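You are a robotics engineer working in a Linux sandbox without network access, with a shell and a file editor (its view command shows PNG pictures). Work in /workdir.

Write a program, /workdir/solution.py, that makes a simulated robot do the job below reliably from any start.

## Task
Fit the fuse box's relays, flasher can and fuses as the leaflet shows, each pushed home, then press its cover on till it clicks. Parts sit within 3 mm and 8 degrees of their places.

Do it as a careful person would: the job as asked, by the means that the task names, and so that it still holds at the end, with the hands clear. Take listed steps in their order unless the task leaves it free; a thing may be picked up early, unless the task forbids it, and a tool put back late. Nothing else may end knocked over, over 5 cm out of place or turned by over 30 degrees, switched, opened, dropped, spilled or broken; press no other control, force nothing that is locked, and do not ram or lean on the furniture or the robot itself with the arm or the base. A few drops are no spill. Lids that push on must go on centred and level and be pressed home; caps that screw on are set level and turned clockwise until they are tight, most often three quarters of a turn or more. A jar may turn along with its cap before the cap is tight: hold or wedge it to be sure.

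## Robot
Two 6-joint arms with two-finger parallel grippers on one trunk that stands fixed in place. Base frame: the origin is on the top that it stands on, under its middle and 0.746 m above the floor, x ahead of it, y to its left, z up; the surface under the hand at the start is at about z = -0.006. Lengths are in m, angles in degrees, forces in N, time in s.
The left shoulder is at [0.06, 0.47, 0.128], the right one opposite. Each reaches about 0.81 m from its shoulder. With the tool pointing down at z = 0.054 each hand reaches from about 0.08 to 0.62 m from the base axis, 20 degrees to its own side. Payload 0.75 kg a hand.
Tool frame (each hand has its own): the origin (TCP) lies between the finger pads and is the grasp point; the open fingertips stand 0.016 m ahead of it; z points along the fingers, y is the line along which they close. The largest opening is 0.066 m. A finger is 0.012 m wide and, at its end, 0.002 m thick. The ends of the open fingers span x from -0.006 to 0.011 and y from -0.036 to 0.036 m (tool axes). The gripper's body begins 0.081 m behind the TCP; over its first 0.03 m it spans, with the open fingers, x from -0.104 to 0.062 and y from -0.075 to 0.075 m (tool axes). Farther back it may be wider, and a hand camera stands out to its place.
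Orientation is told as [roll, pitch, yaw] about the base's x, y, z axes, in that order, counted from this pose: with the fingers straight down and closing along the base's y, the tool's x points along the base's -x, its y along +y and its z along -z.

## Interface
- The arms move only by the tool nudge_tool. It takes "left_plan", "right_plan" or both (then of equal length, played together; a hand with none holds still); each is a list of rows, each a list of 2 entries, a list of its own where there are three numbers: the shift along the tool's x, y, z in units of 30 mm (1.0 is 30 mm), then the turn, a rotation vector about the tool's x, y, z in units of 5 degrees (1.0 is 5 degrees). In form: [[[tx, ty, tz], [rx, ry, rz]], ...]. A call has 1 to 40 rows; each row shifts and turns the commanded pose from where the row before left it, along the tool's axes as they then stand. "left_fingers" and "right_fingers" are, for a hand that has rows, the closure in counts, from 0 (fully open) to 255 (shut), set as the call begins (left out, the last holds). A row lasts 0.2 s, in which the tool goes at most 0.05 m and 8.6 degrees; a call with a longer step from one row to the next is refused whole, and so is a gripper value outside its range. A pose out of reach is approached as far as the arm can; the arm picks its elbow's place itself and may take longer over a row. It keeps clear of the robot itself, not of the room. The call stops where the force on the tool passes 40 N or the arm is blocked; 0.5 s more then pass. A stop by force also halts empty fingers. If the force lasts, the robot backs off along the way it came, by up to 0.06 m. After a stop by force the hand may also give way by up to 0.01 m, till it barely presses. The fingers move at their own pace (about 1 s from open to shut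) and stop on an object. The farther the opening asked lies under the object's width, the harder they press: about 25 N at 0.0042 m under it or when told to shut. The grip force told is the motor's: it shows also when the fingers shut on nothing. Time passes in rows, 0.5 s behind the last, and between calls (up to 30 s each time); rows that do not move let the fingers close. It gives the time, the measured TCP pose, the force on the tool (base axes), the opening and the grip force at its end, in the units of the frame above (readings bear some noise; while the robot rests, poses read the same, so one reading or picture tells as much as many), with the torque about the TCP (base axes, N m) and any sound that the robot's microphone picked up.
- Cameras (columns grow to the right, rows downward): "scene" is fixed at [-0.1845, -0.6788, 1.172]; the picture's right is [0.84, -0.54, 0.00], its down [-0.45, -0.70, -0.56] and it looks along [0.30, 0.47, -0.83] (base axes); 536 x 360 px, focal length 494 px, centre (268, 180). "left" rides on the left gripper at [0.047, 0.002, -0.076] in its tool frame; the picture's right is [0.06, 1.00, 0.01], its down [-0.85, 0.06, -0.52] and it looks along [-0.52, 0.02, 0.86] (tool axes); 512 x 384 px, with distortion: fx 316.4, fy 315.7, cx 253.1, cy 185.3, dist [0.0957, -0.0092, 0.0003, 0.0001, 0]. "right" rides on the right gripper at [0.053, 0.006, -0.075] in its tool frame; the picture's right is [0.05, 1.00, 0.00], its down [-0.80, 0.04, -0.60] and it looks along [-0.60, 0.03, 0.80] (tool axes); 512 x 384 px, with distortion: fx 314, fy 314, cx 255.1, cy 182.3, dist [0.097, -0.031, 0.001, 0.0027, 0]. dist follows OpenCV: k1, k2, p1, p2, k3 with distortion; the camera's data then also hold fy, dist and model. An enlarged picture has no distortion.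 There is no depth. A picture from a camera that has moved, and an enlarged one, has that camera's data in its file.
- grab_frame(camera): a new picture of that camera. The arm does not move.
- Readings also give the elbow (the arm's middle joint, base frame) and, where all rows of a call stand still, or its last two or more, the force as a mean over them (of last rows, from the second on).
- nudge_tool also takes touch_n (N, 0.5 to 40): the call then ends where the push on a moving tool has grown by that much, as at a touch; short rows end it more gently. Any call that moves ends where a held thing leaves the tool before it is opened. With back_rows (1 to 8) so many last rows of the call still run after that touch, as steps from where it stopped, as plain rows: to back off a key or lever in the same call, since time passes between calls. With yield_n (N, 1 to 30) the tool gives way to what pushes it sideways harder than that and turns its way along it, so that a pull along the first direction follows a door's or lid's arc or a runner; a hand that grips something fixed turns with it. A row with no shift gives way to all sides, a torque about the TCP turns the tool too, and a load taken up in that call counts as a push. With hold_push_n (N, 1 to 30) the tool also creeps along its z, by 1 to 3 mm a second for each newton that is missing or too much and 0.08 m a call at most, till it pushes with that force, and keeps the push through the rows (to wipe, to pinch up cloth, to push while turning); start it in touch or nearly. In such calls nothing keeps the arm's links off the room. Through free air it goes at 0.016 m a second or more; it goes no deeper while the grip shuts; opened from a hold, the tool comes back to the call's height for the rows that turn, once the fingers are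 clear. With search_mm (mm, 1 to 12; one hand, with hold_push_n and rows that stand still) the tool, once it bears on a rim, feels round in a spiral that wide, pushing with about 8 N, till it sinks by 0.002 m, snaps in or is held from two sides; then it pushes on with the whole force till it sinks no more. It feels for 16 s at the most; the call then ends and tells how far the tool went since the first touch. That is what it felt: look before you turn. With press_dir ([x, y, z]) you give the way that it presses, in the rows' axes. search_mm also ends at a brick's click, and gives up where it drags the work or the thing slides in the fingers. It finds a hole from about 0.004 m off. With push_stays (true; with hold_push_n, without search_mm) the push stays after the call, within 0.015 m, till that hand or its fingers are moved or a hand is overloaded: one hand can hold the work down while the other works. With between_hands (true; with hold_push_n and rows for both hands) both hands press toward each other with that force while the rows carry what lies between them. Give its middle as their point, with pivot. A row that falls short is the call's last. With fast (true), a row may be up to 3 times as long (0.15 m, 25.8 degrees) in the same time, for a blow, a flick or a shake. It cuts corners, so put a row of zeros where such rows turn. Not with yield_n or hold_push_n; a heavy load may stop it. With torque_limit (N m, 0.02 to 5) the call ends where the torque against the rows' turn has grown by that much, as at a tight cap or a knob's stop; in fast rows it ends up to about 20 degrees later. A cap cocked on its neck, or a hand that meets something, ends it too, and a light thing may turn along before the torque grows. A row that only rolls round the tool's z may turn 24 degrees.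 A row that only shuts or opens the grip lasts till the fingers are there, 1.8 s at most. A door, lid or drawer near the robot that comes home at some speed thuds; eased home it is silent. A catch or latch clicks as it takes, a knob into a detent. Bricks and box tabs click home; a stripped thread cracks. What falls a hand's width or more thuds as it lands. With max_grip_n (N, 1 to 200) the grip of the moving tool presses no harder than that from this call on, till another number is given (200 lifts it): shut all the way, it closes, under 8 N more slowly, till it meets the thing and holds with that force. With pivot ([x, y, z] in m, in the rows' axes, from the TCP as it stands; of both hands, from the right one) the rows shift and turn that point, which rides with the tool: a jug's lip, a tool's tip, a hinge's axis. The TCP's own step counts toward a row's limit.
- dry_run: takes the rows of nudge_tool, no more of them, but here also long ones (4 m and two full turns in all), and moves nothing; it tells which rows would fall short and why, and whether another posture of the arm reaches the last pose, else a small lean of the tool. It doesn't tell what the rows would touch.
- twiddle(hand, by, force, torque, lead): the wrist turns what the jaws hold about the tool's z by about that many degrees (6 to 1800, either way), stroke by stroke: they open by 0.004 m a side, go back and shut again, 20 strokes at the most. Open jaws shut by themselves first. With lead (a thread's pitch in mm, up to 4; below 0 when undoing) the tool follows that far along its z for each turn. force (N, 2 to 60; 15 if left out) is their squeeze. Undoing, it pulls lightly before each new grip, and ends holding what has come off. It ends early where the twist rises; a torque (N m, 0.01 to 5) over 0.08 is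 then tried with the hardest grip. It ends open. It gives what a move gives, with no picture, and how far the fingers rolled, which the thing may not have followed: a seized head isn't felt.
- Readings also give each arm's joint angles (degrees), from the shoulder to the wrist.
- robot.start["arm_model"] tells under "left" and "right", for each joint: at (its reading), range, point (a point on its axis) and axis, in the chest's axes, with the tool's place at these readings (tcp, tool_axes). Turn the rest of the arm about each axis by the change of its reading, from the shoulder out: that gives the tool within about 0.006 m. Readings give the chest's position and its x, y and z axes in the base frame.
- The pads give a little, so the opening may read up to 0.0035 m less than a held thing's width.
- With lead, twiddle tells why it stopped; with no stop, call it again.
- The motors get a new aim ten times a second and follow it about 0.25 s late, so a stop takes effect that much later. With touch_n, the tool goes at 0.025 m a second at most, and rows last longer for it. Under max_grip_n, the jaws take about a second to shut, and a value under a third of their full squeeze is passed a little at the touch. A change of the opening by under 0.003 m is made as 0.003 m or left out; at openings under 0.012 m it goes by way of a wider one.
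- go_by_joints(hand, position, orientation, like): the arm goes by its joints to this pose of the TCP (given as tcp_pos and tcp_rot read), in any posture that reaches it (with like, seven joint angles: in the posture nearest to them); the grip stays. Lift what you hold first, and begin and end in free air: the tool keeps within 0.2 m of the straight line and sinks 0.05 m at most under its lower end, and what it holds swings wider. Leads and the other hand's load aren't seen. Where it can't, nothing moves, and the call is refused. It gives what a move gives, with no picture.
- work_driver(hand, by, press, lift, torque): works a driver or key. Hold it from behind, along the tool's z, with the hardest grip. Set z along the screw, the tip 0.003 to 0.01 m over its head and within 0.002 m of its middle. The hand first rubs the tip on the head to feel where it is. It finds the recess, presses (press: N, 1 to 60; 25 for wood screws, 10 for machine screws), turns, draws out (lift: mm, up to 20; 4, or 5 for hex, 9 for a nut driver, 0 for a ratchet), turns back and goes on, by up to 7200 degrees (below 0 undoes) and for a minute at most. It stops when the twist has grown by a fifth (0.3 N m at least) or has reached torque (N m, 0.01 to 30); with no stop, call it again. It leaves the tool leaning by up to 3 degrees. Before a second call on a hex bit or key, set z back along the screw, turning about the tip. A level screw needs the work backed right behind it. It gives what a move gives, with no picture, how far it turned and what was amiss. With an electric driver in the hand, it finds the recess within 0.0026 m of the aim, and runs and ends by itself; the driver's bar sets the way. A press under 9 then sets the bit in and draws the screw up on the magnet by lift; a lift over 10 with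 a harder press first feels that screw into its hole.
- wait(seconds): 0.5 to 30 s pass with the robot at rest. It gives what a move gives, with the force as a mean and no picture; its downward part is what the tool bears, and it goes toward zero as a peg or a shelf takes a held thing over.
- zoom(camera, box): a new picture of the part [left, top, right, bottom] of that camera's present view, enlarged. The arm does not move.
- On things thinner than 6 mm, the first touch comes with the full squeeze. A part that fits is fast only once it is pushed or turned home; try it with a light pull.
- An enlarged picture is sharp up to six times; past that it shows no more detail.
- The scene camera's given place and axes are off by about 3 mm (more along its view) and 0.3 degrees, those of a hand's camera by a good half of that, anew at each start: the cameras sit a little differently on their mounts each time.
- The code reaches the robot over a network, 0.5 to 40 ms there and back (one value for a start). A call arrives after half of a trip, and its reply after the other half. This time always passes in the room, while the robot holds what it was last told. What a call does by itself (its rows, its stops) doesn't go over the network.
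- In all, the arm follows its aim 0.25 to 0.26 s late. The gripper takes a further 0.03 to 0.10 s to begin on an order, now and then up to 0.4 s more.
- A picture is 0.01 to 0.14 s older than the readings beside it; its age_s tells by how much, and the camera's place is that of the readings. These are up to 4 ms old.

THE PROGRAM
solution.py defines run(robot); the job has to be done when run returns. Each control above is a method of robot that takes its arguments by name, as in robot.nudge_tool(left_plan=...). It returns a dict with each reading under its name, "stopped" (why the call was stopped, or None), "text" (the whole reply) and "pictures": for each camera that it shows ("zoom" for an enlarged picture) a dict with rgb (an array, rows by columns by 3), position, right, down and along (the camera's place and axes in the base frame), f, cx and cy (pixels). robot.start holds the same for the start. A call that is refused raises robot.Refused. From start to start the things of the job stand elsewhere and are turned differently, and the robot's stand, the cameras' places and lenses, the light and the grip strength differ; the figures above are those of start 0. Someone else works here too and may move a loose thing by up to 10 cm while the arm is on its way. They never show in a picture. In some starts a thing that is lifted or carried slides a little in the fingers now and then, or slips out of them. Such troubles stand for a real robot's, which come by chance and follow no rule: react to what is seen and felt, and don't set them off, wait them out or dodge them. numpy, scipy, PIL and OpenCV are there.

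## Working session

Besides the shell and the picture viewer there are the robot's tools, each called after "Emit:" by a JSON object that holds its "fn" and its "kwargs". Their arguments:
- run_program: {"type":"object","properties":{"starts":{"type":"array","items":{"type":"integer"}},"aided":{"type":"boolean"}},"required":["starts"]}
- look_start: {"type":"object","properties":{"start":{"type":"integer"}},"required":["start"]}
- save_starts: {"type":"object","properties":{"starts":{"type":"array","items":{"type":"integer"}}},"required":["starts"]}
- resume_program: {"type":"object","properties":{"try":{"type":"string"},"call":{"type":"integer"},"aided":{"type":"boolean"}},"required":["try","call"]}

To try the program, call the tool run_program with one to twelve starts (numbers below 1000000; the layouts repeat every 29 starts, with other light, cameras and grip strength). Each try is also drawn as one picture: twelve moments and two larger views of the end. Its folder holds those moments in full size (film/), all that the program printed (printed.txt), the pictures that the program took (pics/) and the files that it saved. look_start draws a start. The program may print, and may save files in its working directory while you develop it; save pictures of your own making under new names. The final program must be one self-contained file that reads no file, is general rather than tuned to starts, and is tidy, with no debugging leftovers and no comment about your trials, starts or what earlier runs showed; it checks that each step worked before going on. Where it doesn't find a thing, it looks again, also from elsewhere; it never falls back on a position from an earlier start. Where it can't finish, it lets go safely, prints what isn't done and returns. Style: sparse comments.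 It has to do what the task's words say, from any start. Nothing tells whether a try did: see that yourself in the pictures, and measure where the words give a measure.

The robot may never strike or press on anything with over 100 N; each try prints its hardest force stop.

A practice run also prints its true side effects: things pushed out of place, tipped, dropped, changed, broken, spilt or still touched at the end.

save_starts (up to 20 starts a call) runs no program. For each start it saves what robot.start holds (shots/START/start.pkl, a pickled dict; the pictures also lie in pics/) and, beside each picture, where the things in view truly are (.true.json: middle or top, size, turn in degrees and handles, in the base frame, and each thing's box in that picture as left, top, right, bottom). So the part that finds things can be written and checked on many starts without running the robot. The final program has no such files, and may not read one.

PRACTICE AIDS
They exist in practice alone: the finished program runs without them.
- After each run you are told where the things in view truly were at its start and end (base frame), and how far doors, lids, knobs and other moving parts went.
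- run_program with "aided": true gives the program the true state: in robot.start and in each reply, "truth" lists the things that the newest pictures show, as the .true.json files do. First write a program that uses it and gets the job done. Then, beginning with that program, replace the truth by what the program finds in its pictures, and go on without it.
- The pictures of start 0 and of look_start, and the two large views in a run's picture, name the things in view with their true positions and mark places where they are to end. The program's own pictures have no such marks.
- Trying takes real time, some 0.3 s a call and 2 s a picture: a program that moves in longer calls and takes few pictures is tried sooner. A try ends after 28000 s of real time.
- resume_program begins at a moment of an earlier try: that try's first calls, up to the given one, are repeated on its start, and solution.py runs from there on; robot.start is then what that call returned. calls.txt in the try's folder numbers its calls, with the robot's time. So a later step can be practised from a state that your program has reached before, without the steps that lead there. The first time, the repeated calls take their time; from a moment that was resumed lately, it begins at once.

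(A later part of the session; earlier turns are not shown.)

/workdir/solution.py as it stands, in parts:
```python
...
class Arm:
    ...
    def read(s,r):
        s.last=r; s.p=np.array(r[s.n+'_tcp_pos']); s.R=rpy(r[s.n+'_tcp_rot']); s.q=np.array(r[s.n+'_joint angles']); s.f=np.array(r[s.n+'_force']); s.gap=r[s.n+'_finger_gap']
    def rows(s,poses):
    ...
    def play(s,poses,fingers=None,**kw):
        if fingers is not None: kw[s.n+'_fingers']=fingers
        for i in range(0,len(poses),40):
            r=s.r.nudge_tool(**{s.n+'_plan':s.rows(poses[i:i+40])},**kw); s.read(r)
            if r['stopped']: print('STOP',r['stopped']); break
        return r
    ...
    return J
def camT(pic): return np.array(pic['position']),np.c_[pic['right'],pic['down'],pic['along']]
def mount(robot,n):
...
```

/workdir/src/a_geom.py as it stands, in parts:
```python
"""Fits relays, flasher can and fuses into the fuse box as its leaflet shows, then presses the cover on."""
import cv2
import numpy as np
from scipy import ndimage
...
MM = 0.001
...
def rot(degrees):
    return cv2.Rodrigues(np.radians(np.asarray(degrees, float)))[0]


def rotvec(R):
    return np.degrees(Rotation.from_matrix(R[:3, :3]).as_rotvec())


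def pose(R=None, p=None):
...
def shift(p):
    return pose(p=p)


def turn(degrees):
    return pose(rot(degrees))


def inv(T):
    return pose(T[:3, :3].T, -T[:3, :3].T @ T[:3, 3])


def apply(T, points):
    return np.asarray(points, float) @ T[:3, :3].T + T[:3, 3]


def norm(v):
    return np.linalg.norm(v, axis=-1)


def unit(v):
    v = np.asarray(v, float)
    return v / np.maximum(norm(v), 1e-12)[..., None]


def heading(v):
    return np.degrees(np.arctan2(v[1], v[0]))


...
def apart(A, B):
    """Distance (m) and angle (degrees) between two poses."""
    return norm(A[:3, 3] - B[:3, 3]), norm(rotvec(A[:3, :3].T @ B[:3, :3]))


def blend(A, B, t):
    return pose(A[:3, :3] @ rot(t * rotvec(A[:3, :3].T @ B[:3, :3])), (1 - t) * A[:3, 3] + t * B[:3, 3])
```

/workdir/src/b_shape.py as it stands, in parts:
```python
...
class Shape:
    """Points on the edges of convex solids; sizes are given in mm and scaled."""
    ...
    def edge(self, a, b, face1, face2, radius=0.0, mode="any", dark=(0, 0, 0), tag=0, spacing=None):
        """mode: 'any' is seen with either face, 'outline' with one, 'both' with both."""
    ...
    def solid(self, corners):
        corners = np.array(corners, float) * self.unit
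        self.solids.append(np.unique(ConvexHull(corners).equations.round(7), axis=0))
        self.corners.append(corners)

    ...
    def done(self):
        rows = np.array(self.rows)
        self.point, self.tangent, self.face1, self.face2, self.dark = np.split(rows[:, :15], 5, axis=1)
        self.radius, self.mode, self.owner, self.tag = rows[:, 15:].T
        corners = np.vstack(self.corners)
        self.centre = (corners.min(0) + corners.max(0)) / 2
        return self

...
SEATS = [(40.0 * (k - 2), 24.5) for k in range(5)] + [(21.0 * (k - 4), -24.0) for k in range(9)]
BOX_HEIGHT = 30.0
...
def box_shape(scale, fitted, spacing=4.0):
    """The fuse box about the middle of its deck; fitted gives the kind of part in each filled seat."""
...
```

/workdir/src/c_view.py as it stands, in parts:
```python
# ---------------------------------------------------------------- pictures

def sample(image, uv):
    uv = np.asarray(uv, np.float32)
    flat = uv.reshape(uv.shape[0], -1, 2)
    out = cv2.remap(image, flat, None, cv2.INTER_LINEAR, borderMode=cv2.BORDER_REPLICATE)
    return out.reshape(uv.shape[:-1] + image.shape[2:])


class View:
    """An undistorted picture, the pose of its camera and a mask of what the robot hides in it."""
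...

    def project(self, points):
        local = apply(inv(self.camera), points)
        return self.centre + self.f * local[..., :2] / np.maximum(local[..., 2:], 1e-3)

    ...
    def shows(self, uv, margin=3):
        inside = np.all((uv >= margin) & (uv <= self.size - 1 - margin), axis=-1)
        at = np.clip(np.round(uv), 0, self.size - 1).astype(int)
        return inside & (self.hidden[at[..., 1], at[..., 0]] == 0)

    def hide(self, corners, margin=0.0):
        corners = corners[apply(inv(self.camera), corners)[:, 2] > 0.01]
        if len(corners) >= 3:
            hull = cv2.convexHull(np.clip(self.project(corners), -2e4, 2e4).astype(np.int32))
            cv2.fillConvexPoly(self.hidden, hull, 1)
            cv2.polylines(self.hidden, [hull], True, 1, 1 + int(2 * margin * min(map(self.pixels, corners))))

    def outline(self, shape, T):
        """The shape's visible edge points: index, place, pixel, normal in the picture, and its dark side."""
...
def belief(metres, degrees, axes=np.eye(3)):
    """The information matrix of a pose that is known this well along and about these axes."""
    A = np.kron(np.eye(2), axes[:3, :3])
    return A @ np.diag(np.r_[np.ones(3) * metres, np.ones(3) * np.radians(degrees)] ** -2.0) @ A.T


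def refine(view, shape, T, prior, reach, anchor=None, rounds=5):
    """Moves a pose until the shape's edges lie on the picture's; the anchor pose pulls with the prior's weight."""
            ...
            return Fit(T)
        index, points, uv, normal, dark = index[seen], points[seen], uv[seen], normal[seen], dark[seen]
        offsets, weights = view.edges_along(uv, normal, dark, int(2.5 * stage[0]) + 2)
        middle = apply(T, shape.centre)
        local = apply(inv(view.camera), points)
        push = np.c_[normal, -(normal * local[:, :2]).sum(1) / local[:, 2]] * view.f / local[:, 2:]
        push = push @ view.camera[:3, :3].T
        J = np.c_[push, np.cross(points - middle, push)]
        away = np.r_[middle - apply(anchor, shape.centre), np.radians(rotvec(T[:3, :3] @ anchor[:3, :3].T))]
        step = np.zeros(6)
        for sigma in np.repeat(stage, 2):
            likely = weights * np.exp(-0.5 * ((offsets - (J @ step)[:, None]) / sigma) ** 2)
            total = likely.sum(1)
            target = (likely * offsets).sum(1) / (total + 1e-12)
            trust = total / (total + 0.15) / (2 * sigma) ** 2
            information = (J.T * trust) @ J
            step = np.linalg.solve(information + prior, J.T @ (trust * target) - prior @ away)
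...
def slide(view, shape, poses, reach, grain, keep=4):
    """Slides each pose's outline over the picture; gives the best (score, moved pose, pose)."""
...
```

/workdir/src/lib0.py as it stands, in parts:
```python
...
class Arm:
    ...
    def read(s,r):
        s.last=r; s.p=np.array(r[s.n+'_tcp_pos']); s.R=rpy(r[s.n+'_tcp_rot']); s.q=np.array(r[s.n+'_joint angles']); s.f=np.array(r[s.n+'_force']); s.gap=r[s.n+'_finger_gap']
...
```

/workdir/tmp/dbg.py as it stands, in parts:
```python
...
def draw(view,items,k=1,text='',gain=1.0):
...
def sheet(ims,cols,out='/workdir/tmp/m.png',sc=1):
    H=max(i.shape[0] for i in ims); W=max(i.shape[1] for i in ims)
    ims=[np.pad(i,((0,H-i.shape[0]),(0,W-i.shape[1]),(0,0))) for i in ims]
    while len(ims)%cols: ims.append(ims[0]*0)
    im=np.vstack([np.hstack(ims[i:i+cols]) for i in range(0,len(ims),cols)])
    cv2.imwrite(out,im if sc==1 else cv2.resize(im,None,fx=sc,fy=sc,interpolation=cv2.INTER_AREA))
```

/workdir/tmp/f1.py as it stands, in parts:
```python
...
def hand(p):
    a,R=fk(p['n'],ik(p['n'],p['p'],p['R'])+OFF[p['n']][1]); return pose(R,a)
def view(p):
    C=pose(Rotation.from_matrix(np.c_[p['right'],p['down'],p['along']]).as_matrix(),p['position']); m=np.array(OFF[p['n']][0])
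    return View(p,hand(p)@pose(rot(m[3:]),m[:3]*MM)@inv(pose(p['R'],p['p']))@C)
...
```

View /workdir/tmp/m.png

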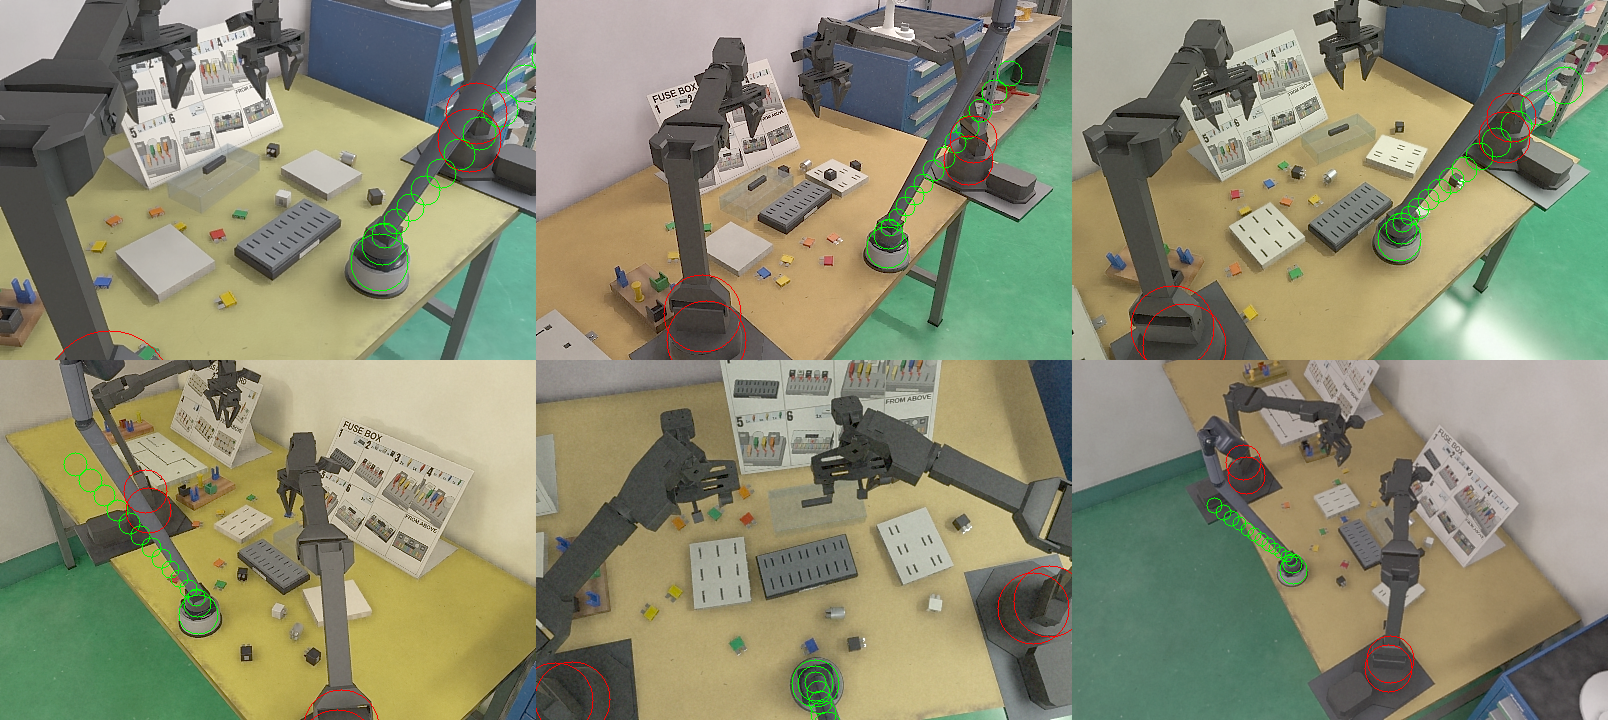

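```bash
cd /workdir && cat >> src/b_shape.py <<'EOF'
def finger_corners(gap, sign, sections=3):
    cuts = ((16.2, -2.3, 7.65, 0.2, 1.7), (-25, -18.1, 15.7, 4.55, 20.3), (-66, -34, 24, 9, 39))[:sections]
    return np.array([[(x, sign * (gap / MM / 2 + y), z) for x, y in ((a, inner), (b, inner), (b, outer), (a, outer))]
                     for z, a, b, inner, outer in cuts])


def finger_shape(gap):
    shape = Shape(1, 2)
    for sign in (-1, 1):
        tip, root = finger_corners(gap, sign, 2)
        faces = [sign * np.cross(root[k] - tip[k], tip[k - 3] - tip[k]) for k in range(4)]
        for k in range(4):
            shape.edge(tip[k], root[k], faces[k - 1], faces[k], mode="outline")
            shape.edge(tip[k], tip[k - 3], Z, faces[k], mode="outline", spacing=0.8)
        shape.solid(np.r_[tip, root])
    return shape.done()


EOF
cat > tmp/f3.py <<'EOF'
exec(open('/workdir/tmp/f1.py').read().split('par=dict')[0])
ims=[]
for s in (9,38,67):
  pics,fing=pickle.load(open(f'/workdir/runs/010_start{s}/e5.pkl','rb'))
  for n in ('left','right'):
    for a in [p for p in pics if p['n']==n and p['kind']=='big'][:2]+[p for p in pics+list(fing[0]) if p['n']==n and p.get('kind','fing')=='fing']:
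        v=view(a); v.camera=inv(hand(a))@v.camera; out=[]
        for dg in np.arange(-1.5,3.1,0.5):
            sh=finger_shape(max(0,a['gap']+dg*MM)); T=slide(v,sh,[np.eye(4)],0.006,0.0005,1)[0][1]; f=refine(v,sh,T,belief(0.001,0.2),0.001,anchor=np.eye(4)); out.append((f.score,dg,f.T))
        b=max(out,key=lambda o:o[0]); print(s,n,a['gap'],'best dg',b[1],round(b[0],2),b[2][:3,3]*1000,'| dg0',round(out[3][0],2),out[3][2][:3,3]*1000,rotvec(out[3][2]))
        for sg in (-1,1): v.hide(finger_corners(a['gap'],sg).reshape(-1,3)*MM,0.001)
        if n=='left' and s<60: ims.append(draw(v,[],gain=1.5))
sheet(ims,4,sc=0.6)
EOF
python tmp/f3.py
```

```text
9 left 0.066 best dg 1.5 0.93 [-0.58  0.15  0.68] | dg0 0.92 [ 0.35  0.13 -1.4 ] [ 0.06 -0.06  0.1 ]
9 left 0.066 best dg 1.5 0.94 [-0.45  0.15  0.61] | dg0 0.93 [ 0.49  0.12 -1.47] [ 0.02 -0.06  0.11]
9 left 0.066 best dg 1.5 0.93 [-0.66  0.65  0.53] | dg0 0.91 [ 0.27  0.63 -1.54] [ 0.04 -0.04  0.07]
9 left 0.033 best dg 0.0 0.92 [ 0.05  0.58 -0.75] | dg0 0.92 [ 0.05  0.58 -0.75] [-0.02  0.03  0.09]
9 left 0.0 best dg 0.5 0.6 [-0.98  0.44 -0.35] | dg0 0.59 [-0.86  0.56 -0.28] [ 0.15  0.05 -0.09]
9 left 0.0269 best dg 0.0 0.91 [ 0.15  0.18 -0.46] | dg0 0.91 [ 0.15  0.18 -0.46] [-0.01 -0.    0.08]
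9 right 0.066 best dg 1.0 0.91 [-0.32 -0.01  1.  ] | dg0 0.9 [ 0.26  0.03 -0.42] [-0.08 -0.05 -0.05]
9 right 0.066 best dg 1.0 0.91 [-0.13 -0.33  1.03] | dg0 0.9 [ 0.45 -0.3  -0.39] [-0.07  0.01 -0.04]
9 right 0.066 best dg 2.0 0.86 [-1.    0.1   2.98] | dg0 0.84 [0.19 0.16 0.15] [ 0.   -0.03 -0.13]
9 right 0.033 best dg 0.0 0.84 [-0.04  0.21  0.77] | dg0 0.84 [-0.04  0.21  0.77] [-0.01  0.05 -0.16]
9 right 0.0 best dg 1.0 0.61 [-0.56  0.22 -0.28] | dg0 0.58 [-0.4   0.07 -0.07] [-0.14  0.06  0.08]
9 right 0.0224 best dg -0.5 0.87 [ 0.38 -0.03 -0.6 ] | dg0 0.86 [-0.29 -0.08  0.97] [ 0.04  0.04 -0.17]
38 left 0.066 best dg 1.5 0.93 [-2.07  0.26  0.23] | dg0 0.92 [-1.1   0.22 -1.86] [-0.05 -0.04  0.08]
38 left 0.066 best dg 1.0 0.94 [-1.93  0.5  -0.72] | dg0 0.93 [-1.27  0.46 -2.13] [-0.04 -0.01  0.07]
38 left 0.066 best dg 0.5 0.94 [-1.39  0.28 -1.38] | dg0 0.92 [-1.06  0.27 -2.08] [-0.02 -0.01  0.09]
38 left 0.0331 best dg 0.0 0.92 [-1.42  0.53 -0.82] | dg0 0.92 [-1.42  0.53 -0.82] [-0.05  0.    0.08]
38 left 0.0 best dg -1.5 0.66 [-2.28  0.66 -1.05] | dg0 0.66 [-2.28  0.66 -1.05] [ 0.1   0.07 -0.07]
38 left 0.0269 best dg 0.0 0.91 [-1.39  0.15 -0.81] | dg0 0.91 [-1.39  0.15 -0.81] [-0.03  0.02  0.07]
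38 right 0.066 best dg 2.0 0.89 [-0.86 -1.07  0.37] | dg0 0.88 [ 0.27 -0.98 -2.35] [ 0.11 -0.09 -0.2 ]
38 right 0.066 best dg 1.5 0.9 [-0.76 -0.54 -0.17] | dg0 0.88 [ 0.08 -0.48 -2.24] [ 0.04 -0.03 -0.21]
38 right 0.066 best dg 1.5 0.84 [-0.39 -0.55  0.04] | dg0 0.8 [ 0.46 -0.48 -2.03] [ 0.18 -0.17 -0.25]
38 right 0.0331 best dg 0.5 0.82 [-0.44 -0.54  0.18] | dg0 0.81 [ 0.07 -0.5  -1.07] [ 0.13  0.   -0.3 ]
38 right 0.0 best dg 0.5 0.61 [-1.03 -0.47 -0.37] | dg0 0.58 [-0.96 -0.54 -0.25] [-0.05  0.04  0.03]
38 right 0.0216 best dg 0.0 0.83 [-0.25 -0.31 -0.85] | dg0 0.83 [-0.25 -0.31 -0.85] [ 0.15 -0.02 -0.24]
67 left 0.0659 best dg 2.0 0.91 [-2.62 -0.06  1.69] | dg0 0.89 [-1.31 -0.05 -1.09] [-0.03  0.01  0.24]
67 left 0.0659 best dg 2.5 0.93 [-2.89 -0.11  1.86] | dg0 0.89 [-1.25 -0.09 -1.62] [-0.07 -0.    0.28]
67 left 0.0659 best dg 1.5 0.9 [-2.58  0.13  0.58] | dg0 0.88 [-1.6   0.14 -1.49] [-0.1  -0.01  0.28]
67 left 0.0331 best dg 0.0 0.9 [-2.2   0.46 -0.47] | dg0 0.9 [-2.2   0.46 -0.47] [-0.14  0.06  0.21]
67 left 0.0 best dg -1.5 0.55 [-2.6   0.2  -1.26] | dg0 0.55 [-2.6   0.2  -1.26] [ 0.13  0.08 -0.05]
67 left 0.027 best dg 0.0 0.9 [-1.92  0.09 -0.44] | dg0 0.9 [-1.92  0.09 -0.44] [-0.11  0.04  0.16]
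67 right 0.0659 best dg 2.0 0.93 [-1.33 -0.61  0.51] | dg0 0.92 [-0.12 -0.61 -2.13] [-0.03  0.01 -0.08]
67 right 0.0659 best dg 2.5 0.88 [-1.74 -0.8   1.05] | dg0 0.86 [-0.22 -0.8  -2.28] [-0.03 -0.04 -0.08]
67 right 0.0659 best dg 1.5 0.87 [-1.27 -0.7   0.34] | dg0 0.86 [-0.37 -0.69 -1.64] [ 0.04 -0.04 -0.07]
67 right 0.0328 best dg 0.5 0.84 [-1.25 -0.76  0.23] | dg0 0.83 [-0.72 -0.75 -0.9 ] [-0.01  0.02 -0.11]
67 right 0.0 best dg -1.5 0.57 [-1.54 -1.03 -0.78] | dg0 0.57 [-1.54 -1.03 -0.78] [ 0.13  0.   -0.05]
67 right 0.0223 best dg 0.0 0.88 [-1.03 -0.51 -0.86] | dg0 0.88 [-1.03 -0.51 -0.86] [ 0.01 -0.   -0.09]
```

View /workdir/tmp/m.png

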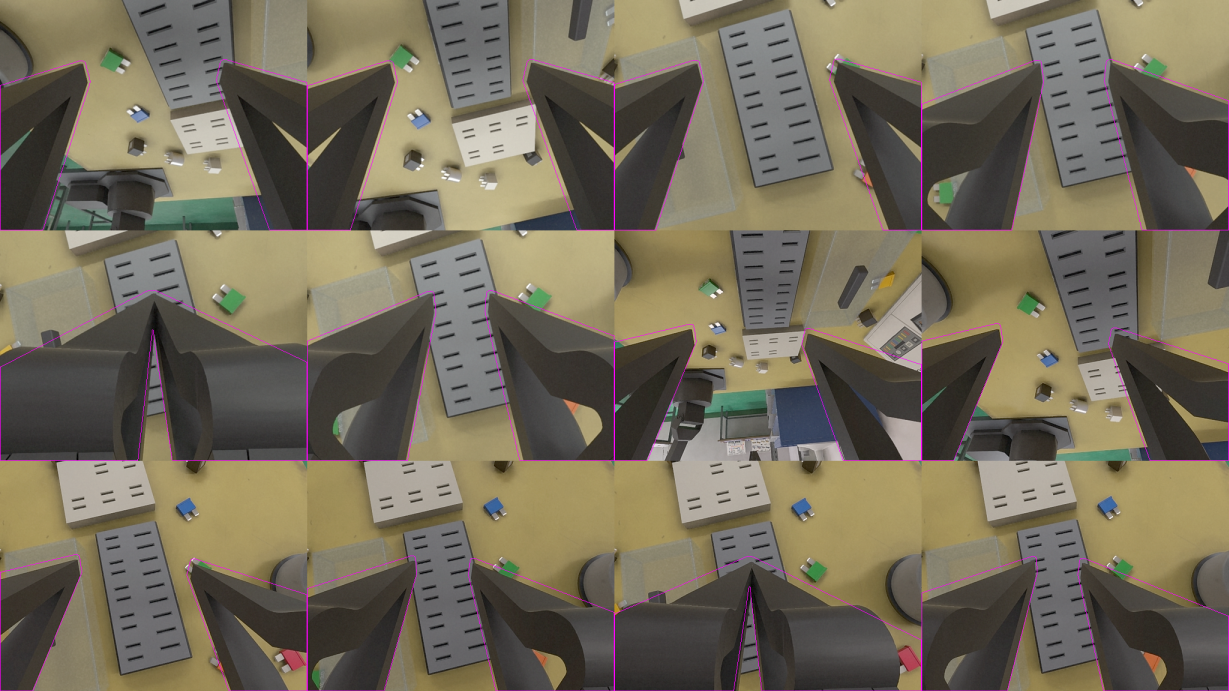

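```bash
cd /workdir && python - <<'EOF'
s=open('src/b_shape.py').read()
s=s.replace("((16.2, -2.3, 7.65, 0.2, 1.7), (-25, -18.1, 15.7, 4.55, 20.3), (-66, -34, 24, 9, 39))","((16.2, -2.3, 7.65, -0.07, 1.43), (-25, -18.1, 15.7, 4.3, 20), (-66, -34, 24, 8, 39))").replace("gap / MM / 2 + y","0.51 * gap / MM + y")
open('src/b_shape.py','w').write(s)
s=open('src/a_geom.py').read()
s=s.replace('''def rotvec(R):''','''def about(axis, degrees):
    """Rotations about one axis, for an array of angles."""
    K, angle = np.cross(np.eye(3), axis), np.radians(degrees)[..., None, None]
    return np.eye(3) + np.sin(angle) * K + (1 - np.cos(angle)) * (K @ K)


def rotvec(R):''').replace('''def heading(v):''','''def swing(a, b):
    """The least rotation that takes direction a to direction b."""
    axis = np.cross(a, b)
    return rot(unit(axis) * np.degrees(np.arctan2(norm(axis), np.dot(a, b))))


def heading(v):''').replace('''def blend(A, B, t):''','''def deviation(A, B, point=(0, 0, 0)):
    """Shift (m) of a point that rides with the pose, and turn (radians), from pose B to pose A."""
    return np.r_[apply(A, point) - apply(B, point), np.radians(rotvec(A[:3, :3] @ B[:3, :3].T))]


def blend(A, B, t):''').replace("import cv2\n","import copy\nimport itertools\n\nimport cv2\n")
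open('src/a_geom.py','w').write(s)
s=open('src/c_view.py').read()
s=s.replace("np.r_[middle - apply(anchor, shape.centre), np.radians(rotvec(T[:3, :3] @ anchor[:3, :3].T))]","deviation(T, anchor, shape.centre)")
s=s.replace('''    def project(self, points):''','''    def within(self, frame):
        other = copy.copy(self)
        other.camera = inv(frame) @ self.camera
        return other

    def facing(self, plane, half, pixels):
        """The picture as if taken square on to a plane, of a patch about the plane's origin."""
        camera = pose(plane[:3, :3] @ np.diag([1.0, -1, -1]), self.camera[:3, 3])
        origin = apply(inv(camera), plane[:3, 3])
        size = (2 * np.array(half) * pixels).astype(int)
        grid = np.stack(np.meshgrid(*(np.arange(n) + 0.5 - n / 2 for n in size), [0]), -1)[:, :, 0]
        uv = self.project(apply(camera, origin + grid / pixels))
        cx, cy = size / 2 - origin[:2] * pixels
        other = View(dict(rgb=sample(self.rgb, uv), f=origin[2] * pixels, cx=cx, cy=cy), camera)
        other.hidden = (~self.shows(uv)).astype(np.uint8)
        return other

    def project(self, points):''')
open('src/c_view.py','w').write(s)
EOF
cat > src/d_arm.py <<'EOF'
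# ---------------------------------------------------------------- arms

SHOULDER = {"left": np.array([0.06, 0.47, 0.128]), "right": np.array([0.06, -0.47, 0.128])}
UPPER_ARM, FOREARM, HAND = np.array([0.05955, 0, 0.3]), 0.3, 0.1997
FLANGE, DOWN = rot(Y * 90), np.diag([-1.0, 1, -1])
JOINT_LOW, JOINT_HIGH = np.array([(-165, -95, 26, -165, 14, -171), (165, 66, 165, 165, 122, 171)])
SLACK = np.array([0.05, 0.85, 0.4, 0.25, 0.45, 0.28])  # degrees by which each joint trails its aim
TIP = np.array([2.7, 0, 16.2]) * MM
WIDE = 0.066
HAND_BALLS = np.array([(0, 0, -35, 30), (0, -35, -55, 26), (0, 35, -55, 26), (0, -58, -93, 22), (0, 58, -93, 22),
                       (0, -28, -95, 28), (0, 28, -95, 28), (0, 0, -130, 42), (0, 0, -190, 38), (46, 0, -88, 21),
                       (-84, 0, -114, 29), (-50, 0, -128, 26)]) * MM
BALL_RADII = np.r_[HAND_BALLS[:, 3], [0.036] * 5, [0.04] * 5, 0.07, 0.075]


class Trouble(Exception):
    """A step didn't work."""


def chain(side, q):
    """Elbow, wrist and tool axes at these joint angles."""
    upper = about(Z, q[..., 0]) @ about(Y, q[..., 1])
    fore = upper @ about(Y, q[..., 2] - 90)
    elbow = SHOULDER[side] + upper @ UPPER_ARM
    axes = fore @ about(X, q[..., 3]) @ about(Y, q[..., 4]) @ about(X, q[..., 5]) @ FLANGE
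    return elbow, elbow + fore[..., 0] * FOREARM, axes


def forward(side, q):
    _, wrist, axes = chain(side, q)
    return pose(axes, wrist + axes[:, 2] * HAND)


def backward(side, T):
    """Joint angles for a tool pose; out of reach, the elbow comes out straight."""
    wrist = T[:3, 3] - T[:3, 2] * HAND - SHOULDER[side]
    span, upper, kink = norm(wrist), norm(UPPER_ARM), heading(UPPER_ARM[::-2])
    lift, bend = np.degrees(np.arccos(np.clip([(upper ** 2 + span ** 2 - FOREARM ** 2) / (2 * upper * span),
                                               (span ** 2 - upper ** 2 - FOREARM ** 2) / (2 * upper * FOREARM)], -1, 1)))
    q = [heading(wrist), heading([wrist[2], norm(wrist[:2])]) - lift - kink, bend + kink]
    rest = (rot(Z * q[0]) @ rot(Y * (q[1] + q[2] - 90))).T @ T[:3, :3] @ FLANGE.T
    return np.r_[q, heading([-rest[2, 0], rest[1, 0]]), heading([rest[0, 0], norm(rest[1:, 0])]),
                 heading([rest[0, 2], rest[0, 1]])]


def within_range(q):
    return bool(np.all((q > JOINT_LOW) & (q < JOINT_HIGH)))


def camera_pose(picture):
    axes = Rotation.from_matrix(np.c_[picture["right"], picture["down"], picture["along"]])
    return pose(axes.as_matrix(), picture["position"])


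class Arm:
    """q and aim are the joint angles as read and as commanded; q + offsets are the true ones."""

    def __init__(self, robot, side):
        self.robot, self.side = robot, side
        self.offsets = np.zeros(6)
        self.read(robot.start)
        self.aim = self.q.copy()
        self.lens = robot.start["pictures"][side]
        self.mount = self.bracket = inv(self.tool) @ camera_pose(self.lens)
        self.other = None
        self.load = None

    def read(self, reply):
        axes = Rotation.from_euler("xyz", reply[self.side + "_tcp_rot"], degrees=True).as_matrix() @ DOWN
        self.q = backward(self.side, pose(axes, reply[self.side + "_tcp_pos"]))
        self.gap = reply[self.side + "_finger_gap"]
        self.force = np.array(reply[self.side + "_force"])

    @property
    def tool(self):
        return forward(self.side, self.q + self.offsets)

    def joints(self, T):
        return backward(self.side, T) - self.offsets

    def balls(self, q):
        """Centres of spheres that cover the hand and the arm."""
        elbow, wrist, axes = chain(self.side, q + self.offsets)
        hand = wrist[..., None, :] + (HAND_BALLS[:, :3] + Z * HAND) @ np.swapaxes(axes, -1, -2)
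        shoulder = SHOULDER[self.side] + 0 * elbow
        links = [a + t * (b - a) for a, b in ((wrist, elbow), (elbow, shoulder)) for t in np.linspace(0.17, 0.95, 5)]
        return np.concatenate([hand, np.stack(links + [shoulder - Z * 0.02, shoulder - Z * 0.09], -2)], -2)

    def play(self, aims, gap=None, **options):
        """Commands these joint angles one after the other; gives the last reply."""
        rows = []
        for aim in aims:
            for n in itertools.count(1):
                poses = [forward(self.side, q) for q in np.linspace(self.aim, aim, n + 1)]
                steps = [inv(A) @ B for A, B in zip(poses, poses[1:])]
                if all(norm(step[:3, 3]) < 0.047 and norm(rotvec(step)) < 8.2 for step in steps):
                    break
            rows += [[(step[:3, 3] / 0.03).tolist(), (rotvec(step) / 5).tolist()] for step in steps]
            self.aim = aim
        if gap is not None:
            options[self.side + "_fingers"] = int(np.clip(round(255 * (1 - gap / WIDE)), 0, 255))
        for first in range(0, len(rows), 40):
            before = self.q  #dbg
            reply = self.robot.nudge_tool(**{self.side + "_plan": rows[first:first + 40]}, **options)
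            self.read(reply)
            self.other.read(reply)
            MOVES.append(dict(side=self.side, before=before, aims=aims, q=self.q, reply=reply, options=options, last=first + 40 >= len(rows), tag=TAG[0]))  #dbg
            if reply["stopped"]:
                log("STOPPED", self.side, reply["text"])  #dbg
                self.aim = self.q.copy()
                raise Trouble(f"the {self.side} arm was stopped: {reply['stopped']}")
        return reply

    def fingers(self, gap, **options):
        return self.play([self.aim] * 2, gap, **options)

    def glide(self, T, speed=0.08, gap=None):
        """A straight move of the tool, each joint aimed ahead by its slack."""
        start = self.tool
        distance, angle = apart(start, T)
        n = int(max(1, np.ceil(distance / (0.2 * speed)), np.ceil(angle / 6)))
        path = [self.joints(blend(start, T, t)) for t in np.linspace(0, 1, n + 1)]
        ways = np.sign(np.round(np.diff(path, axis=0), 2))
        return self.play(list(path[1:] + ways * SLACK), gap)

    def look(self, points=None, pad=0.006):
        """An undistorted picture, enlarged to these points."""
        size = np.array(self.lens["rgb"].shape[1::-1])
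        low, high = np.zeros(2), size
        if points is not None:
            local = apply(inv(self.tool @ self.mount), np.atleast_2d(points))
            pixels = self.lens["f"] / np.maximum(local[:, 2:], 0.03)
            uv = local[:, :2] * pixels + [self.lens["cx"], self.lens["cy"]]
            low, high = np.clip((uv - pad * pixels).min(0), 0, size), np.clip((uv + pad * pixels).max(0), 0, size)
            half = size * np.clip(((high - low) / size).max(), 1 / 6, 1) / 2
            middle = np.clip((low + high) / 2, half, size - half)
            low, high = middle - half, middle + half
        picture = self.robot.zoom(camera=self.side, box=np.r_[low, high].round().astype(int).tolist())["pictures"]["zoom"]
        self.q = backward(self.side, camera_pose(picture) @ inv(self.bracket))
        view = View(picture, self.tool @ self.mount)
        for arm in (self, self.other):
            for sign in (-1, 1):
                view.hide(apply(arm.tool, finger_corners(arm.gap, sign).reshape(-1, 3) * MM), 0.8 * MM)
        keep_view(self, view, picture)  #dbg
        return view


EOF
cat > src/e_room.py <<'EOF'
# ---------------------------------------------------------------- getting about

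MAST = np.array([(0, 0, 0.015, 0.05), (0, 0, 0.055, 0.034)]
                + [(-0.012 - 0.15 * t, 0, 0.095 + 0.47 * t, 0.023) for t in np.linspace(0, 1, 20)])
CLUTTER = 0.07  # height of the loose things on the table
MARGIN = 0.015


class Room:
    """What the arms have to keep clear of, and ways round it."""

    def __init__(self):
        self.table = 0.0
        self.back = 0.44  # until the leaflet is found, anything tall may stand behind this
        self.leaflet = None
        self.dice = np.random.default_rng(0)

    def clearance(self, arm, q, other=None):
        """Least distance of the arm, its fingertips aside, from the room, from itself and from the other arm."""
        balls, n = arm.balls(q), len(HAND_BALLS)
        x, y, z = np.moveaxis(balls, -1, 0)
        spheres = MAST if other is None else np.r_[MAST, np.c_[arm.other.balls(other), BALL_RADII]]
        gaps = (norm(balls[..., None, :] - spheres[:, :3]) - spheres[:, 3]).min(-1)
        rear = np.maximum(0.87 * (self.back - x) + 0.5 * (z - self.table), z - self.table - 0.27)
        if self.leaflet is not None:
            frame, half = self.leaflet
            outside = np.abs(apply(inv(frame), balls)) - half
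            gaps = np.minimum(gaps, norm(outside.clip(0)) + outside.max(-1).clip(None, 0))
            rear = np.where(np.abs(y - frame[1, 3]) < 0.38, 1, rear)
        gaps = np.minimum(gaps, rear) - BALL_RADII
        low = z[..., 3:-2] - BALL_RADII[3:-2] - self.table - CLUTTER / 2
        own = norm(balls[..., :n, None, :] - balls[..., None, -7:, :]) - BALL_RADII[:n, None] - BALL_RADII[-7:]
        return np.min([gaps.min(-1), low.min(-1), own.min((-1, -2))], axis=0)

    def headroom(self, arm, q):
        """Height of the fingertips and their load over the loose things."""
        _, wrist, axes = chain(arm.side, q + arm.offsets)
        return wrist[..., 2] + axes[..., 2, 2] * (HAND + TIP[2] + (arm.load.hang if arm.load else 0)) - self.table - CLUTTER

    def travel(self, arm, goal, gap=None):
        """Moves by the joints, straight if that is clear and else by way of other postures."""
        def room(q):
            return np.minimum(self.clearance(arm, q, arm.other.q), self.headroom(arm, q) + MARGIN)

        def clear(a, b):
            path = np.linspace(a, b, 3 + int(np.abs(a - b).max() / 2.5))
            allowed = [room(end) - 0.003 + 0.0005 * np.abs(path - end).max(1) for end in (arm.q, goal)]
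            return np.all(room(path) >= np.minimum(np.min(allowed, axis=0), MARGIN))

        if self.clearance(arm, goal, arm.other.q) < min(self.clearance(arm, goal), MARGIN) - 1e-6 and not arm.other.load:
            self.park(arm.other)
        for attempt in range(400):
            spread = min(attempt / 40, 1.5) * np.array([15, 12, 12, 10, 15, 40])
            lift = min(attempt, 8) * np.array([0, -1.5, 0, 0, 1.5, 0])
            vias = [arm.q + t * (goal - arm.q) + lift + spread * self.dice.normal(size=6)
                    for t in ((), (0.5,), (0.15, 0.85))[attempt and 2 - attempt % 2]]
            route = [arm.q, *np.clip(np.reshape(vias, (-1, 6)), JOINT_LOW, JOINT_HIGH), goal]
            if all(clear(a, b) for a, b in zip(route, route[1:])):
                way = np.sign(goal - route[-2]) * SLACK
                ease = min(0.3, 2.0 / max(np.abs(goal - route[-2])[:3].max(), 1))
                if attempt > 4: log("travel attempts", attempt)  #dbg
                return arm.play(route[1:-1] + [goal + ease * (route[-2] - goal) + way, goal + way], gap)
            if attempt == 12 and not arm.other.load and not self.parked(arm.other):
                self.park(arm.other)
        raise Trouble(f"no clear way for the {arm.side} arm")

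    def rest(self, arm):
        side = np.sign(SHOULDER[arm.side][1])
        return arm.joints(pose(rot(Z * -30 * side) @ DOWN, (0.26, 0.35 * side, 0.22)))

    def parked(self, arm):
        return np.abs(arm.q - self.rest(arm))[:5].max() < 8

    def park(self, arm):
        if not self.parked(arm):
            goal = self.rest(arm)
            goal[5] = np.clip(arm.q[5], -100, 100)
            self.travel(arm, goal, WIDE)

    def viewpoints(self, arm, target, distance, sights, spot=-0.2):
        """Clear postures in which the camera sees the target along one of these lines of sight."""
        ray = arm.mount[:3, :3] @ unit([0, spot, 1])
        found = []
        for sight, yaw in itertools.product(sights, range(0, 360, 20)):
            axes = swing(-Z, sight) @ rot(Z * yaw) @ DOWN @ swing(ray, Z)
            q = arm.joints(pose(axes, target - axes @ (arm.mount[:3, 3] + ray * distance)))
            if within_range(q) and abs(q[3]) < 80:
                found.append(q)
        found = np.reshape(found, (-1, 6))
        return found[(self.clearance(arm, found) > 2 * MARGIN) & (self.headroom(arm, found) > 0.01)]

    def visit(self, arm, target, distances, sights, spot=-0.2):
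        """Goes to the nearest such posture; False where there is none."""
        for distance in distances:
            found = self.viewpoints(arm, target, distance, sights, spot)
            if len(found):
                self.travel(arm, found[norm((found - arm.q) * [1, 1, 1, 1, 1, 0.5]).argmin()], WIDE)
                return True
        return False


def sight_lines(tilts, headings=range(0, 360, 45)):
    return [rot(Z * h) @ rot(-Y * tilt) @ -Z for tilt in tilts for h in (headings if tilt else [0])]


EOF
cat > src/f_box.py <<'EOF'
# ---------------------------------------------------------------- the box, and the arms' true geometry

class Box:
    def __init__(self):
        self.T, self.scale, self.fitted = None, 0.96, {}

    def shape(self, spacing=4.0):
        return box_shape(self.scale, self.fitted, spacing)

    def seat(self, seat):
        return self.T @ shift(np.r_[SEATS[seat], 0] * self.scale * MM)

    def corners(self):
        return apply(self.T, np.array(list(itertools.product((-107, 107), (-51, 51), (-30, 0)))) * self.scale * MM)

    def search(self, view, middle, table):
        """The best fit anywhere within 0.2 m of a place."""
        deck = shift(np.r_[middle[:2], table + BOX_HEIGHT * self.scale * MM])
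        coarse, fine = self.shape(9), self.shape()
        plan = view.facing(deck, (0.3, 0.3), 900)
        poses = [shift(Z * dz) @ deck @ turn(Z * yaw) for yaw in range(0, 360, 4) for dz in (-0.012, 0.012)]
        guesses = [T for _, T, _ in slide(plan, coarse, poses, 0.2, 0.003, 6)]
        return max((refine(view, fine, T @ turn(Z * flip), belief(0.03, 5), 0.006, rounds=7)
                    for T in guesses for flip in (0, 180)), key=lambda fit: fit.score)

    def match(self, view, reach, turns=(0,), prior=belief(0.02, 4)):
        """The best fit near the place where the box is thought to be."""
        shape = self.shape()
        guesses = slide(view, shape, [self.T @ turn(Z * yaw) for yaw in turns], reach, 0.002, 3)
        return max((refine(view, shape, T, prior, 0.004, rounds=6) for _, T, _ in guesses), key=lambda fit: fit.score)


def fit_fingers(arm, view, prior):
    """Where an arm's fingers are in a picture, in that arm's tool frame."""
    view = view.within(arm.tool)
    view.hidden, view.channels = 0 * view.hidden, {}
    shape = finger_shape(arm.gap)
    guess = slide(view, shape, [np.eye(4)], 0.005, 0.0005, 1)[0][1]
    return refine(view, shape, guess, prior, 0.001, anchor=np.eye(4))


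class Calibration:
    """Finds joint offsets, camera mounts and the box's pose and size from views of the box and the fingers."""

    def __init__(self, arms, box):
        self.arms, self.box, self.first = arms, box, box.T
        self.sightings, self.fingers = [], []
        self.x = np.zeros(7 + 12 * len(arms))
        self.spread = np.r_[[100] * 3, 0.1, 0.1, 30, 3, np.tile([3] * 6 + [2] * 3 + [0.25] * 3, len(arms))]

    def unpack(self, x):
        level = pose(rot(Z * heading(self.first[:, 0])), self.first[:3, 3])
        arms = {arm: (v[:6], arm.bracket @ pose(rot(v[9:]), v[6:9] * MM)) for arm, v in zip(self.arms, x[7:].reshape(-1, 12))}
        return shift(x[:3] * MM) @ level @ turn(x[3:6]), 0.96 + x[6] / 100, arms

    def misfit(self, x):
        T, scale, arms = self.unpack(x)
        rows = []
        for arm, q, seen in self.sightings:
            offsets, mount = arms[arm]
            found = forward(arm.side, q + offsets) @ mount @ pose(seen, seen[:3, 3] * scale)
            rows.append(deviation(found, T) / np.repeat([0.6 * MM, 0.005], 3))
        for arm, seen in self.fingers:
            rows.append(deviation(seen, inv(arms[arm][1]), TIP) / [0.5 * MM, 0.4 * MM, 1.5 * MM, 0.02, 0.02, 0.006])
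        return np.array(rows)

    def add(self, arm, view, fit):
        seen = inv(view.camera) @ fit.T
        self.sightings.append((arm, arm.q, pose(seen, seen[:3, 3] / self.box.scale)))
        fingers = fit_fingers(arm, view, belief(0.002, 0.3))
        if fingers.score > 0.6 and len(fingers.support) > 70:
            self.fingers.append((arm, inv(arm.mount) @ fingers.T))
        for robust in (0, 1, 1):
            rows = self.misfit(self.x)
            weight = 1 / np.sqrt(1 + robust * (rows ** 2).sum(1, keepdims=True) / 25)
            J = np.array([((self.misfit(self.x + d) - rows) * weight).ravel() / 0.01 for d in np.eye(len(self.x)) * 0.01])
            self.x -= np.linalg.solve(J @ J.T + np.diag(self.spread ** -2.0), J @ (rows * weight).ravel() + self.x / self.spread ** 2)
        self.box.T, self.box.scale, arms = self.unpack(self.x)
        for arm, (offsets, mount) in arms.items():
            arm.offsets, arm.mount = offsets.copy(), mount


def find_box(room, arms, box):
    spots = [(0.24, -0.07), (0.24, 0.1), (0.24, -0.25), (0.12, 0.0), (0.38, -0.1), (0.36, 0.2), (0.15, 0.25), (0.12, -0.2)]
    for x, y in spots:
        arm, target = arms[y < 0], np.array([x, y, room.table])
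        if room.visit(arm, target, (0.36, 0.32, 0.28), sight_lines((0, 15)), -0.15):
            view = arm.look()
            fit = box.search(view, target, room.table)
            show(view, [(box.shape(), fit.T)], f"find box {fit.score:.2f}")  #dbg
            if fit.score > 0.5:
                box.T = fit.T
                return arm, view, fit
    raise Trouble("the fuse box wasn't found")


def calibrate(room, arms, box):
    arm, view, fit = find_box(room, arms, box)
    calibration = Calibration(arms, box)
    calibration.add(arm, view, fit)
    for arm in (arm, arm.other):
        room.park(arm.other)
        pool = np.vstack([room.viewpoints(arm, box.T[:3, 3], d, sight_lines((0, 25, 45)), -0.25) for d in (0.2, 0.25, 0.31)])
        traits = np.c_[pool[:, :5] * [2, 1, 0.7, 1, 1], 35 * np.cos(np.radians(pool[:, 5])), 35 * np.sin(np.radians(pool[:, 5]))]
        chosen = [norm(traits - traits.mean(0)).argmin()]
        while len(chosen) < min(13, len(pool)):
            chosen.append(norm(traits[:, None] - traits[chosen]).min(1).argmax())
        good = 0
        for k in chosen[:1] + sorted(chosen[1:8], key=lambda k: pool[k, 5]) + chosen[8:]:
            room.travel(arm, pool[k], WIDE)
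            view = arm.look(np.r_[box.corners(), apply(arm.tool, [Y * 0.04, -Y * 0.04])], 0.03 if good < 2 else 0.008)
            fit = box.match(view, 0.06, range(-12, 13, 3)) if good < 2 else box.match(view, 0.015, (-2, 0, 2))
            show(view, [(box.shape(), fit.T)], f"calib {fit.score:.2f} {np.array(apart(fit.T, box.T)) * [1000, 1]}")  #dbg
            if fit.score > 0.55:
                calibration.add(arm, view, fit)
                good += 1
            if good == 8:
                break
        if good < 4:
            raise Trouble(f"the {arm.side} hand's camera doesn't make out the box")
    room.table = box.T[2, 3] - BOX_HEIGHT * box.scale * MM
    log("calib", calibration.x[:7], calibration.x[7:19], calibration.x[19:], "rms", calibration.misfit(calibration.x)[:len(calibration.sightings)].std(0), len(calibration.fingers), calibration.misfit(calibration.x)[len(calibration.sightings):].std(0), "box", box.T[:3, 3] * 1000, heading(box.T[:, 0]), box.scale, room.table)  #dbg


EOF
cat > src/dev.py <<'EOF'
import pickle, time, os
np.set_printoptions(suppress=True, linewidth=250, precision=2)
MOVES, VIEWS, TAG, SHOWN, CALLS = [], [], [""], [0], [0, 0.0]
def log(*a):
    with open("log.txt", "a") as f: print(f"[{CALLS[0]} {CALLS[1]:.0f}s]", *[round(x, 4) if isinstance(x, float) else x for x in a], file=f)
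def keep_view(arm, view, picture):
    view.number = CALLS[0]
    VIEWS.append(dict(n=CALLS[0], tag=TAG[0], side=arm.side, jpg=cv2.imencode(".png", view.rgb)[1], f=picture["f"], cx=picture["cx"], cy=picture["cy"], camera=view.camera, hidden=np.packbits(view.hidden), tool=arm.tool, other=arm.other.tool, gap=arm.gap, ogap=arm.other.gap, truth=LAST.get("truth")))
def show(view, items, text="", marks=()):
    k = 1.5
    im = cv2.resize(view.rgb[..., ::-1].copy(), None, fx=k, fy=k, interpolation=cv2.INTER_CUBIC)
    im = (255 * (im / 255.) ** 0.7).astype(np.uint8)
    for (shape, T), col in zip(items, [(0, 255, 0), (0, 0, 255), (255, 255, 0), (255, 0, 255)] * 9):
        uv = view.outline(shape, T)[2]
        for u in (uv[view.shows(uv)] + 0.5) * k - 0.5:
            cv2.circle(im, tuple(np.round(u * 16).astype(int).tolist()), 14, col, -1, cv2.LINE_AA, 4)
    for m in marks: cv2.circle(im, tuple((view.project(m) * k).astype(int).tolist()), 14, (255, 0, 255), 1)
    text = f"{getattr(view, 'number', '')} {text}"
    cv2.putText(im, text, (3, 20), 0, 0.7, (0, 0, 0), 4); cv2.putText(im, text, (3, 20), 0, 0.7, (0, 255, 255), 2)
    SHOWN[0] += 1; cv2.imwrite(f"v{SHOWN[0]:03d}.jpg", im); log(f"v{SHOWN[0]:03d}", text)
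LAST = {}
class Counted:
    def __init__(self, robot): self.robot = robot; self.start = robot.start; self.Refused = robot.Refused
    def __getattr__(self, name):
        def call(**kw):
            CALLS[0] += 1; r = getattr(self.robot, name)(**kw); CALLS[1] = r.get("clock", CALLS[1]); LAST.clear(); LAST.update(r)
            for line in r["text"].splitlines():
                if "sound" in line.lower() or "microphone" in line.lower(): log("SOUND", line)
            return r
        return call
def dump():
    pickle.dump(dict(moves=MOVES, views=VIEWS), open("data.pkl", "wb")); log("cpu", time.process_time())
def devrun(job):
    def run(robot):
        try: job(Counted(robot))
        except BaseException:
            import traceback; log(traceback.format_exc()); raise
        finally: dump()
    return run


EOF
cat > build.py <<'EOF'
import sys,glob,re
# build.py [final | extra.py]
arg=sys.argv[1] if len(sys.argv)>1 else ''
parts=[open(f).read() for f in sorted(glob.glob('/workdir/src/[a-z]_*.py'))]
if arg=='final':
    s=''.join(l for l in ''.join(parts).splitlines(True) if '#dbg' not in l).rstrip()+'\n'
else:
    s=parts[0]+open('/workdir/src/dev.py').read()+''.join(parts[1:])
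    open('/workdir/tmp/lib.py','w').write(s)
    s+=(open(arg).read() if arg else '')+'\nrun = devrun(run)\n'
open('/workdir/solution.py','w').write(s); compile(s,'solution.py','exec'); print(len(s.splitlines()),'lines')
EOF
cat > src/t1.py <<'EOF'
def run(robot):
    arms=[Arm(robot,s) for s in ('left','right')]; arms[0].other,arms[1].other=arms[1],arms[0]
    room,box=Room(),Box()
    calibrate(room,arms,box)
    pickle.dump(dict(box=(box.T,box.scale),table=room.table,arms=[(a.offsets,a.mount,a.bracket,a.aim,a.lens) for a in arms],calls=CALLS[0]),open('state.pkl','wb'))
EOF
cat > tmp/v.py <<'EOF'
import sys,cv2,numpy as np,glob
# v.py rundir cols scale numbers/ranges
d=glob.glob(f'/workdir/runs/{sys.argv[1]}')[0]; cols=int(sys.argv[2]); sc=float(sys.argv[3]); ns=[]
for a in sys.argv[4:]:
    a=[int(x) for x in a.split('-')]; ns+=range(a[0],a[-1]+1)
ims=[cv2.imread(f'{d}/v{n:03d}.jpg') for n in ns]; ims=[cv2.resize(i,None,fx=sc*min(768/i.shape[1],576/i.shape[0]),fy=sc*min(768/i.shape[1],576/i.shape[0]),interpolation=cv2.INTER_AREA) for i in ims if i is not None]
H=max(i.shape[0] for i in ims); W=max(i.shape[1] for i in ims)
ims=[np.pad(i,((0,H-i.shape[0]),(0,W-i.shape[1]),(0,0))) for i in ims]
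while len(ims)%cols: ims.append(ims[0]*0)
cv2.imwrite('/workdir/tmp/m.png',np.vstack([np.hstack(ims[i:i+cols]) for i in range(0,len(ims),cols)]))
EOF
python build.py src/t1.py
```

```text
856 lines
```

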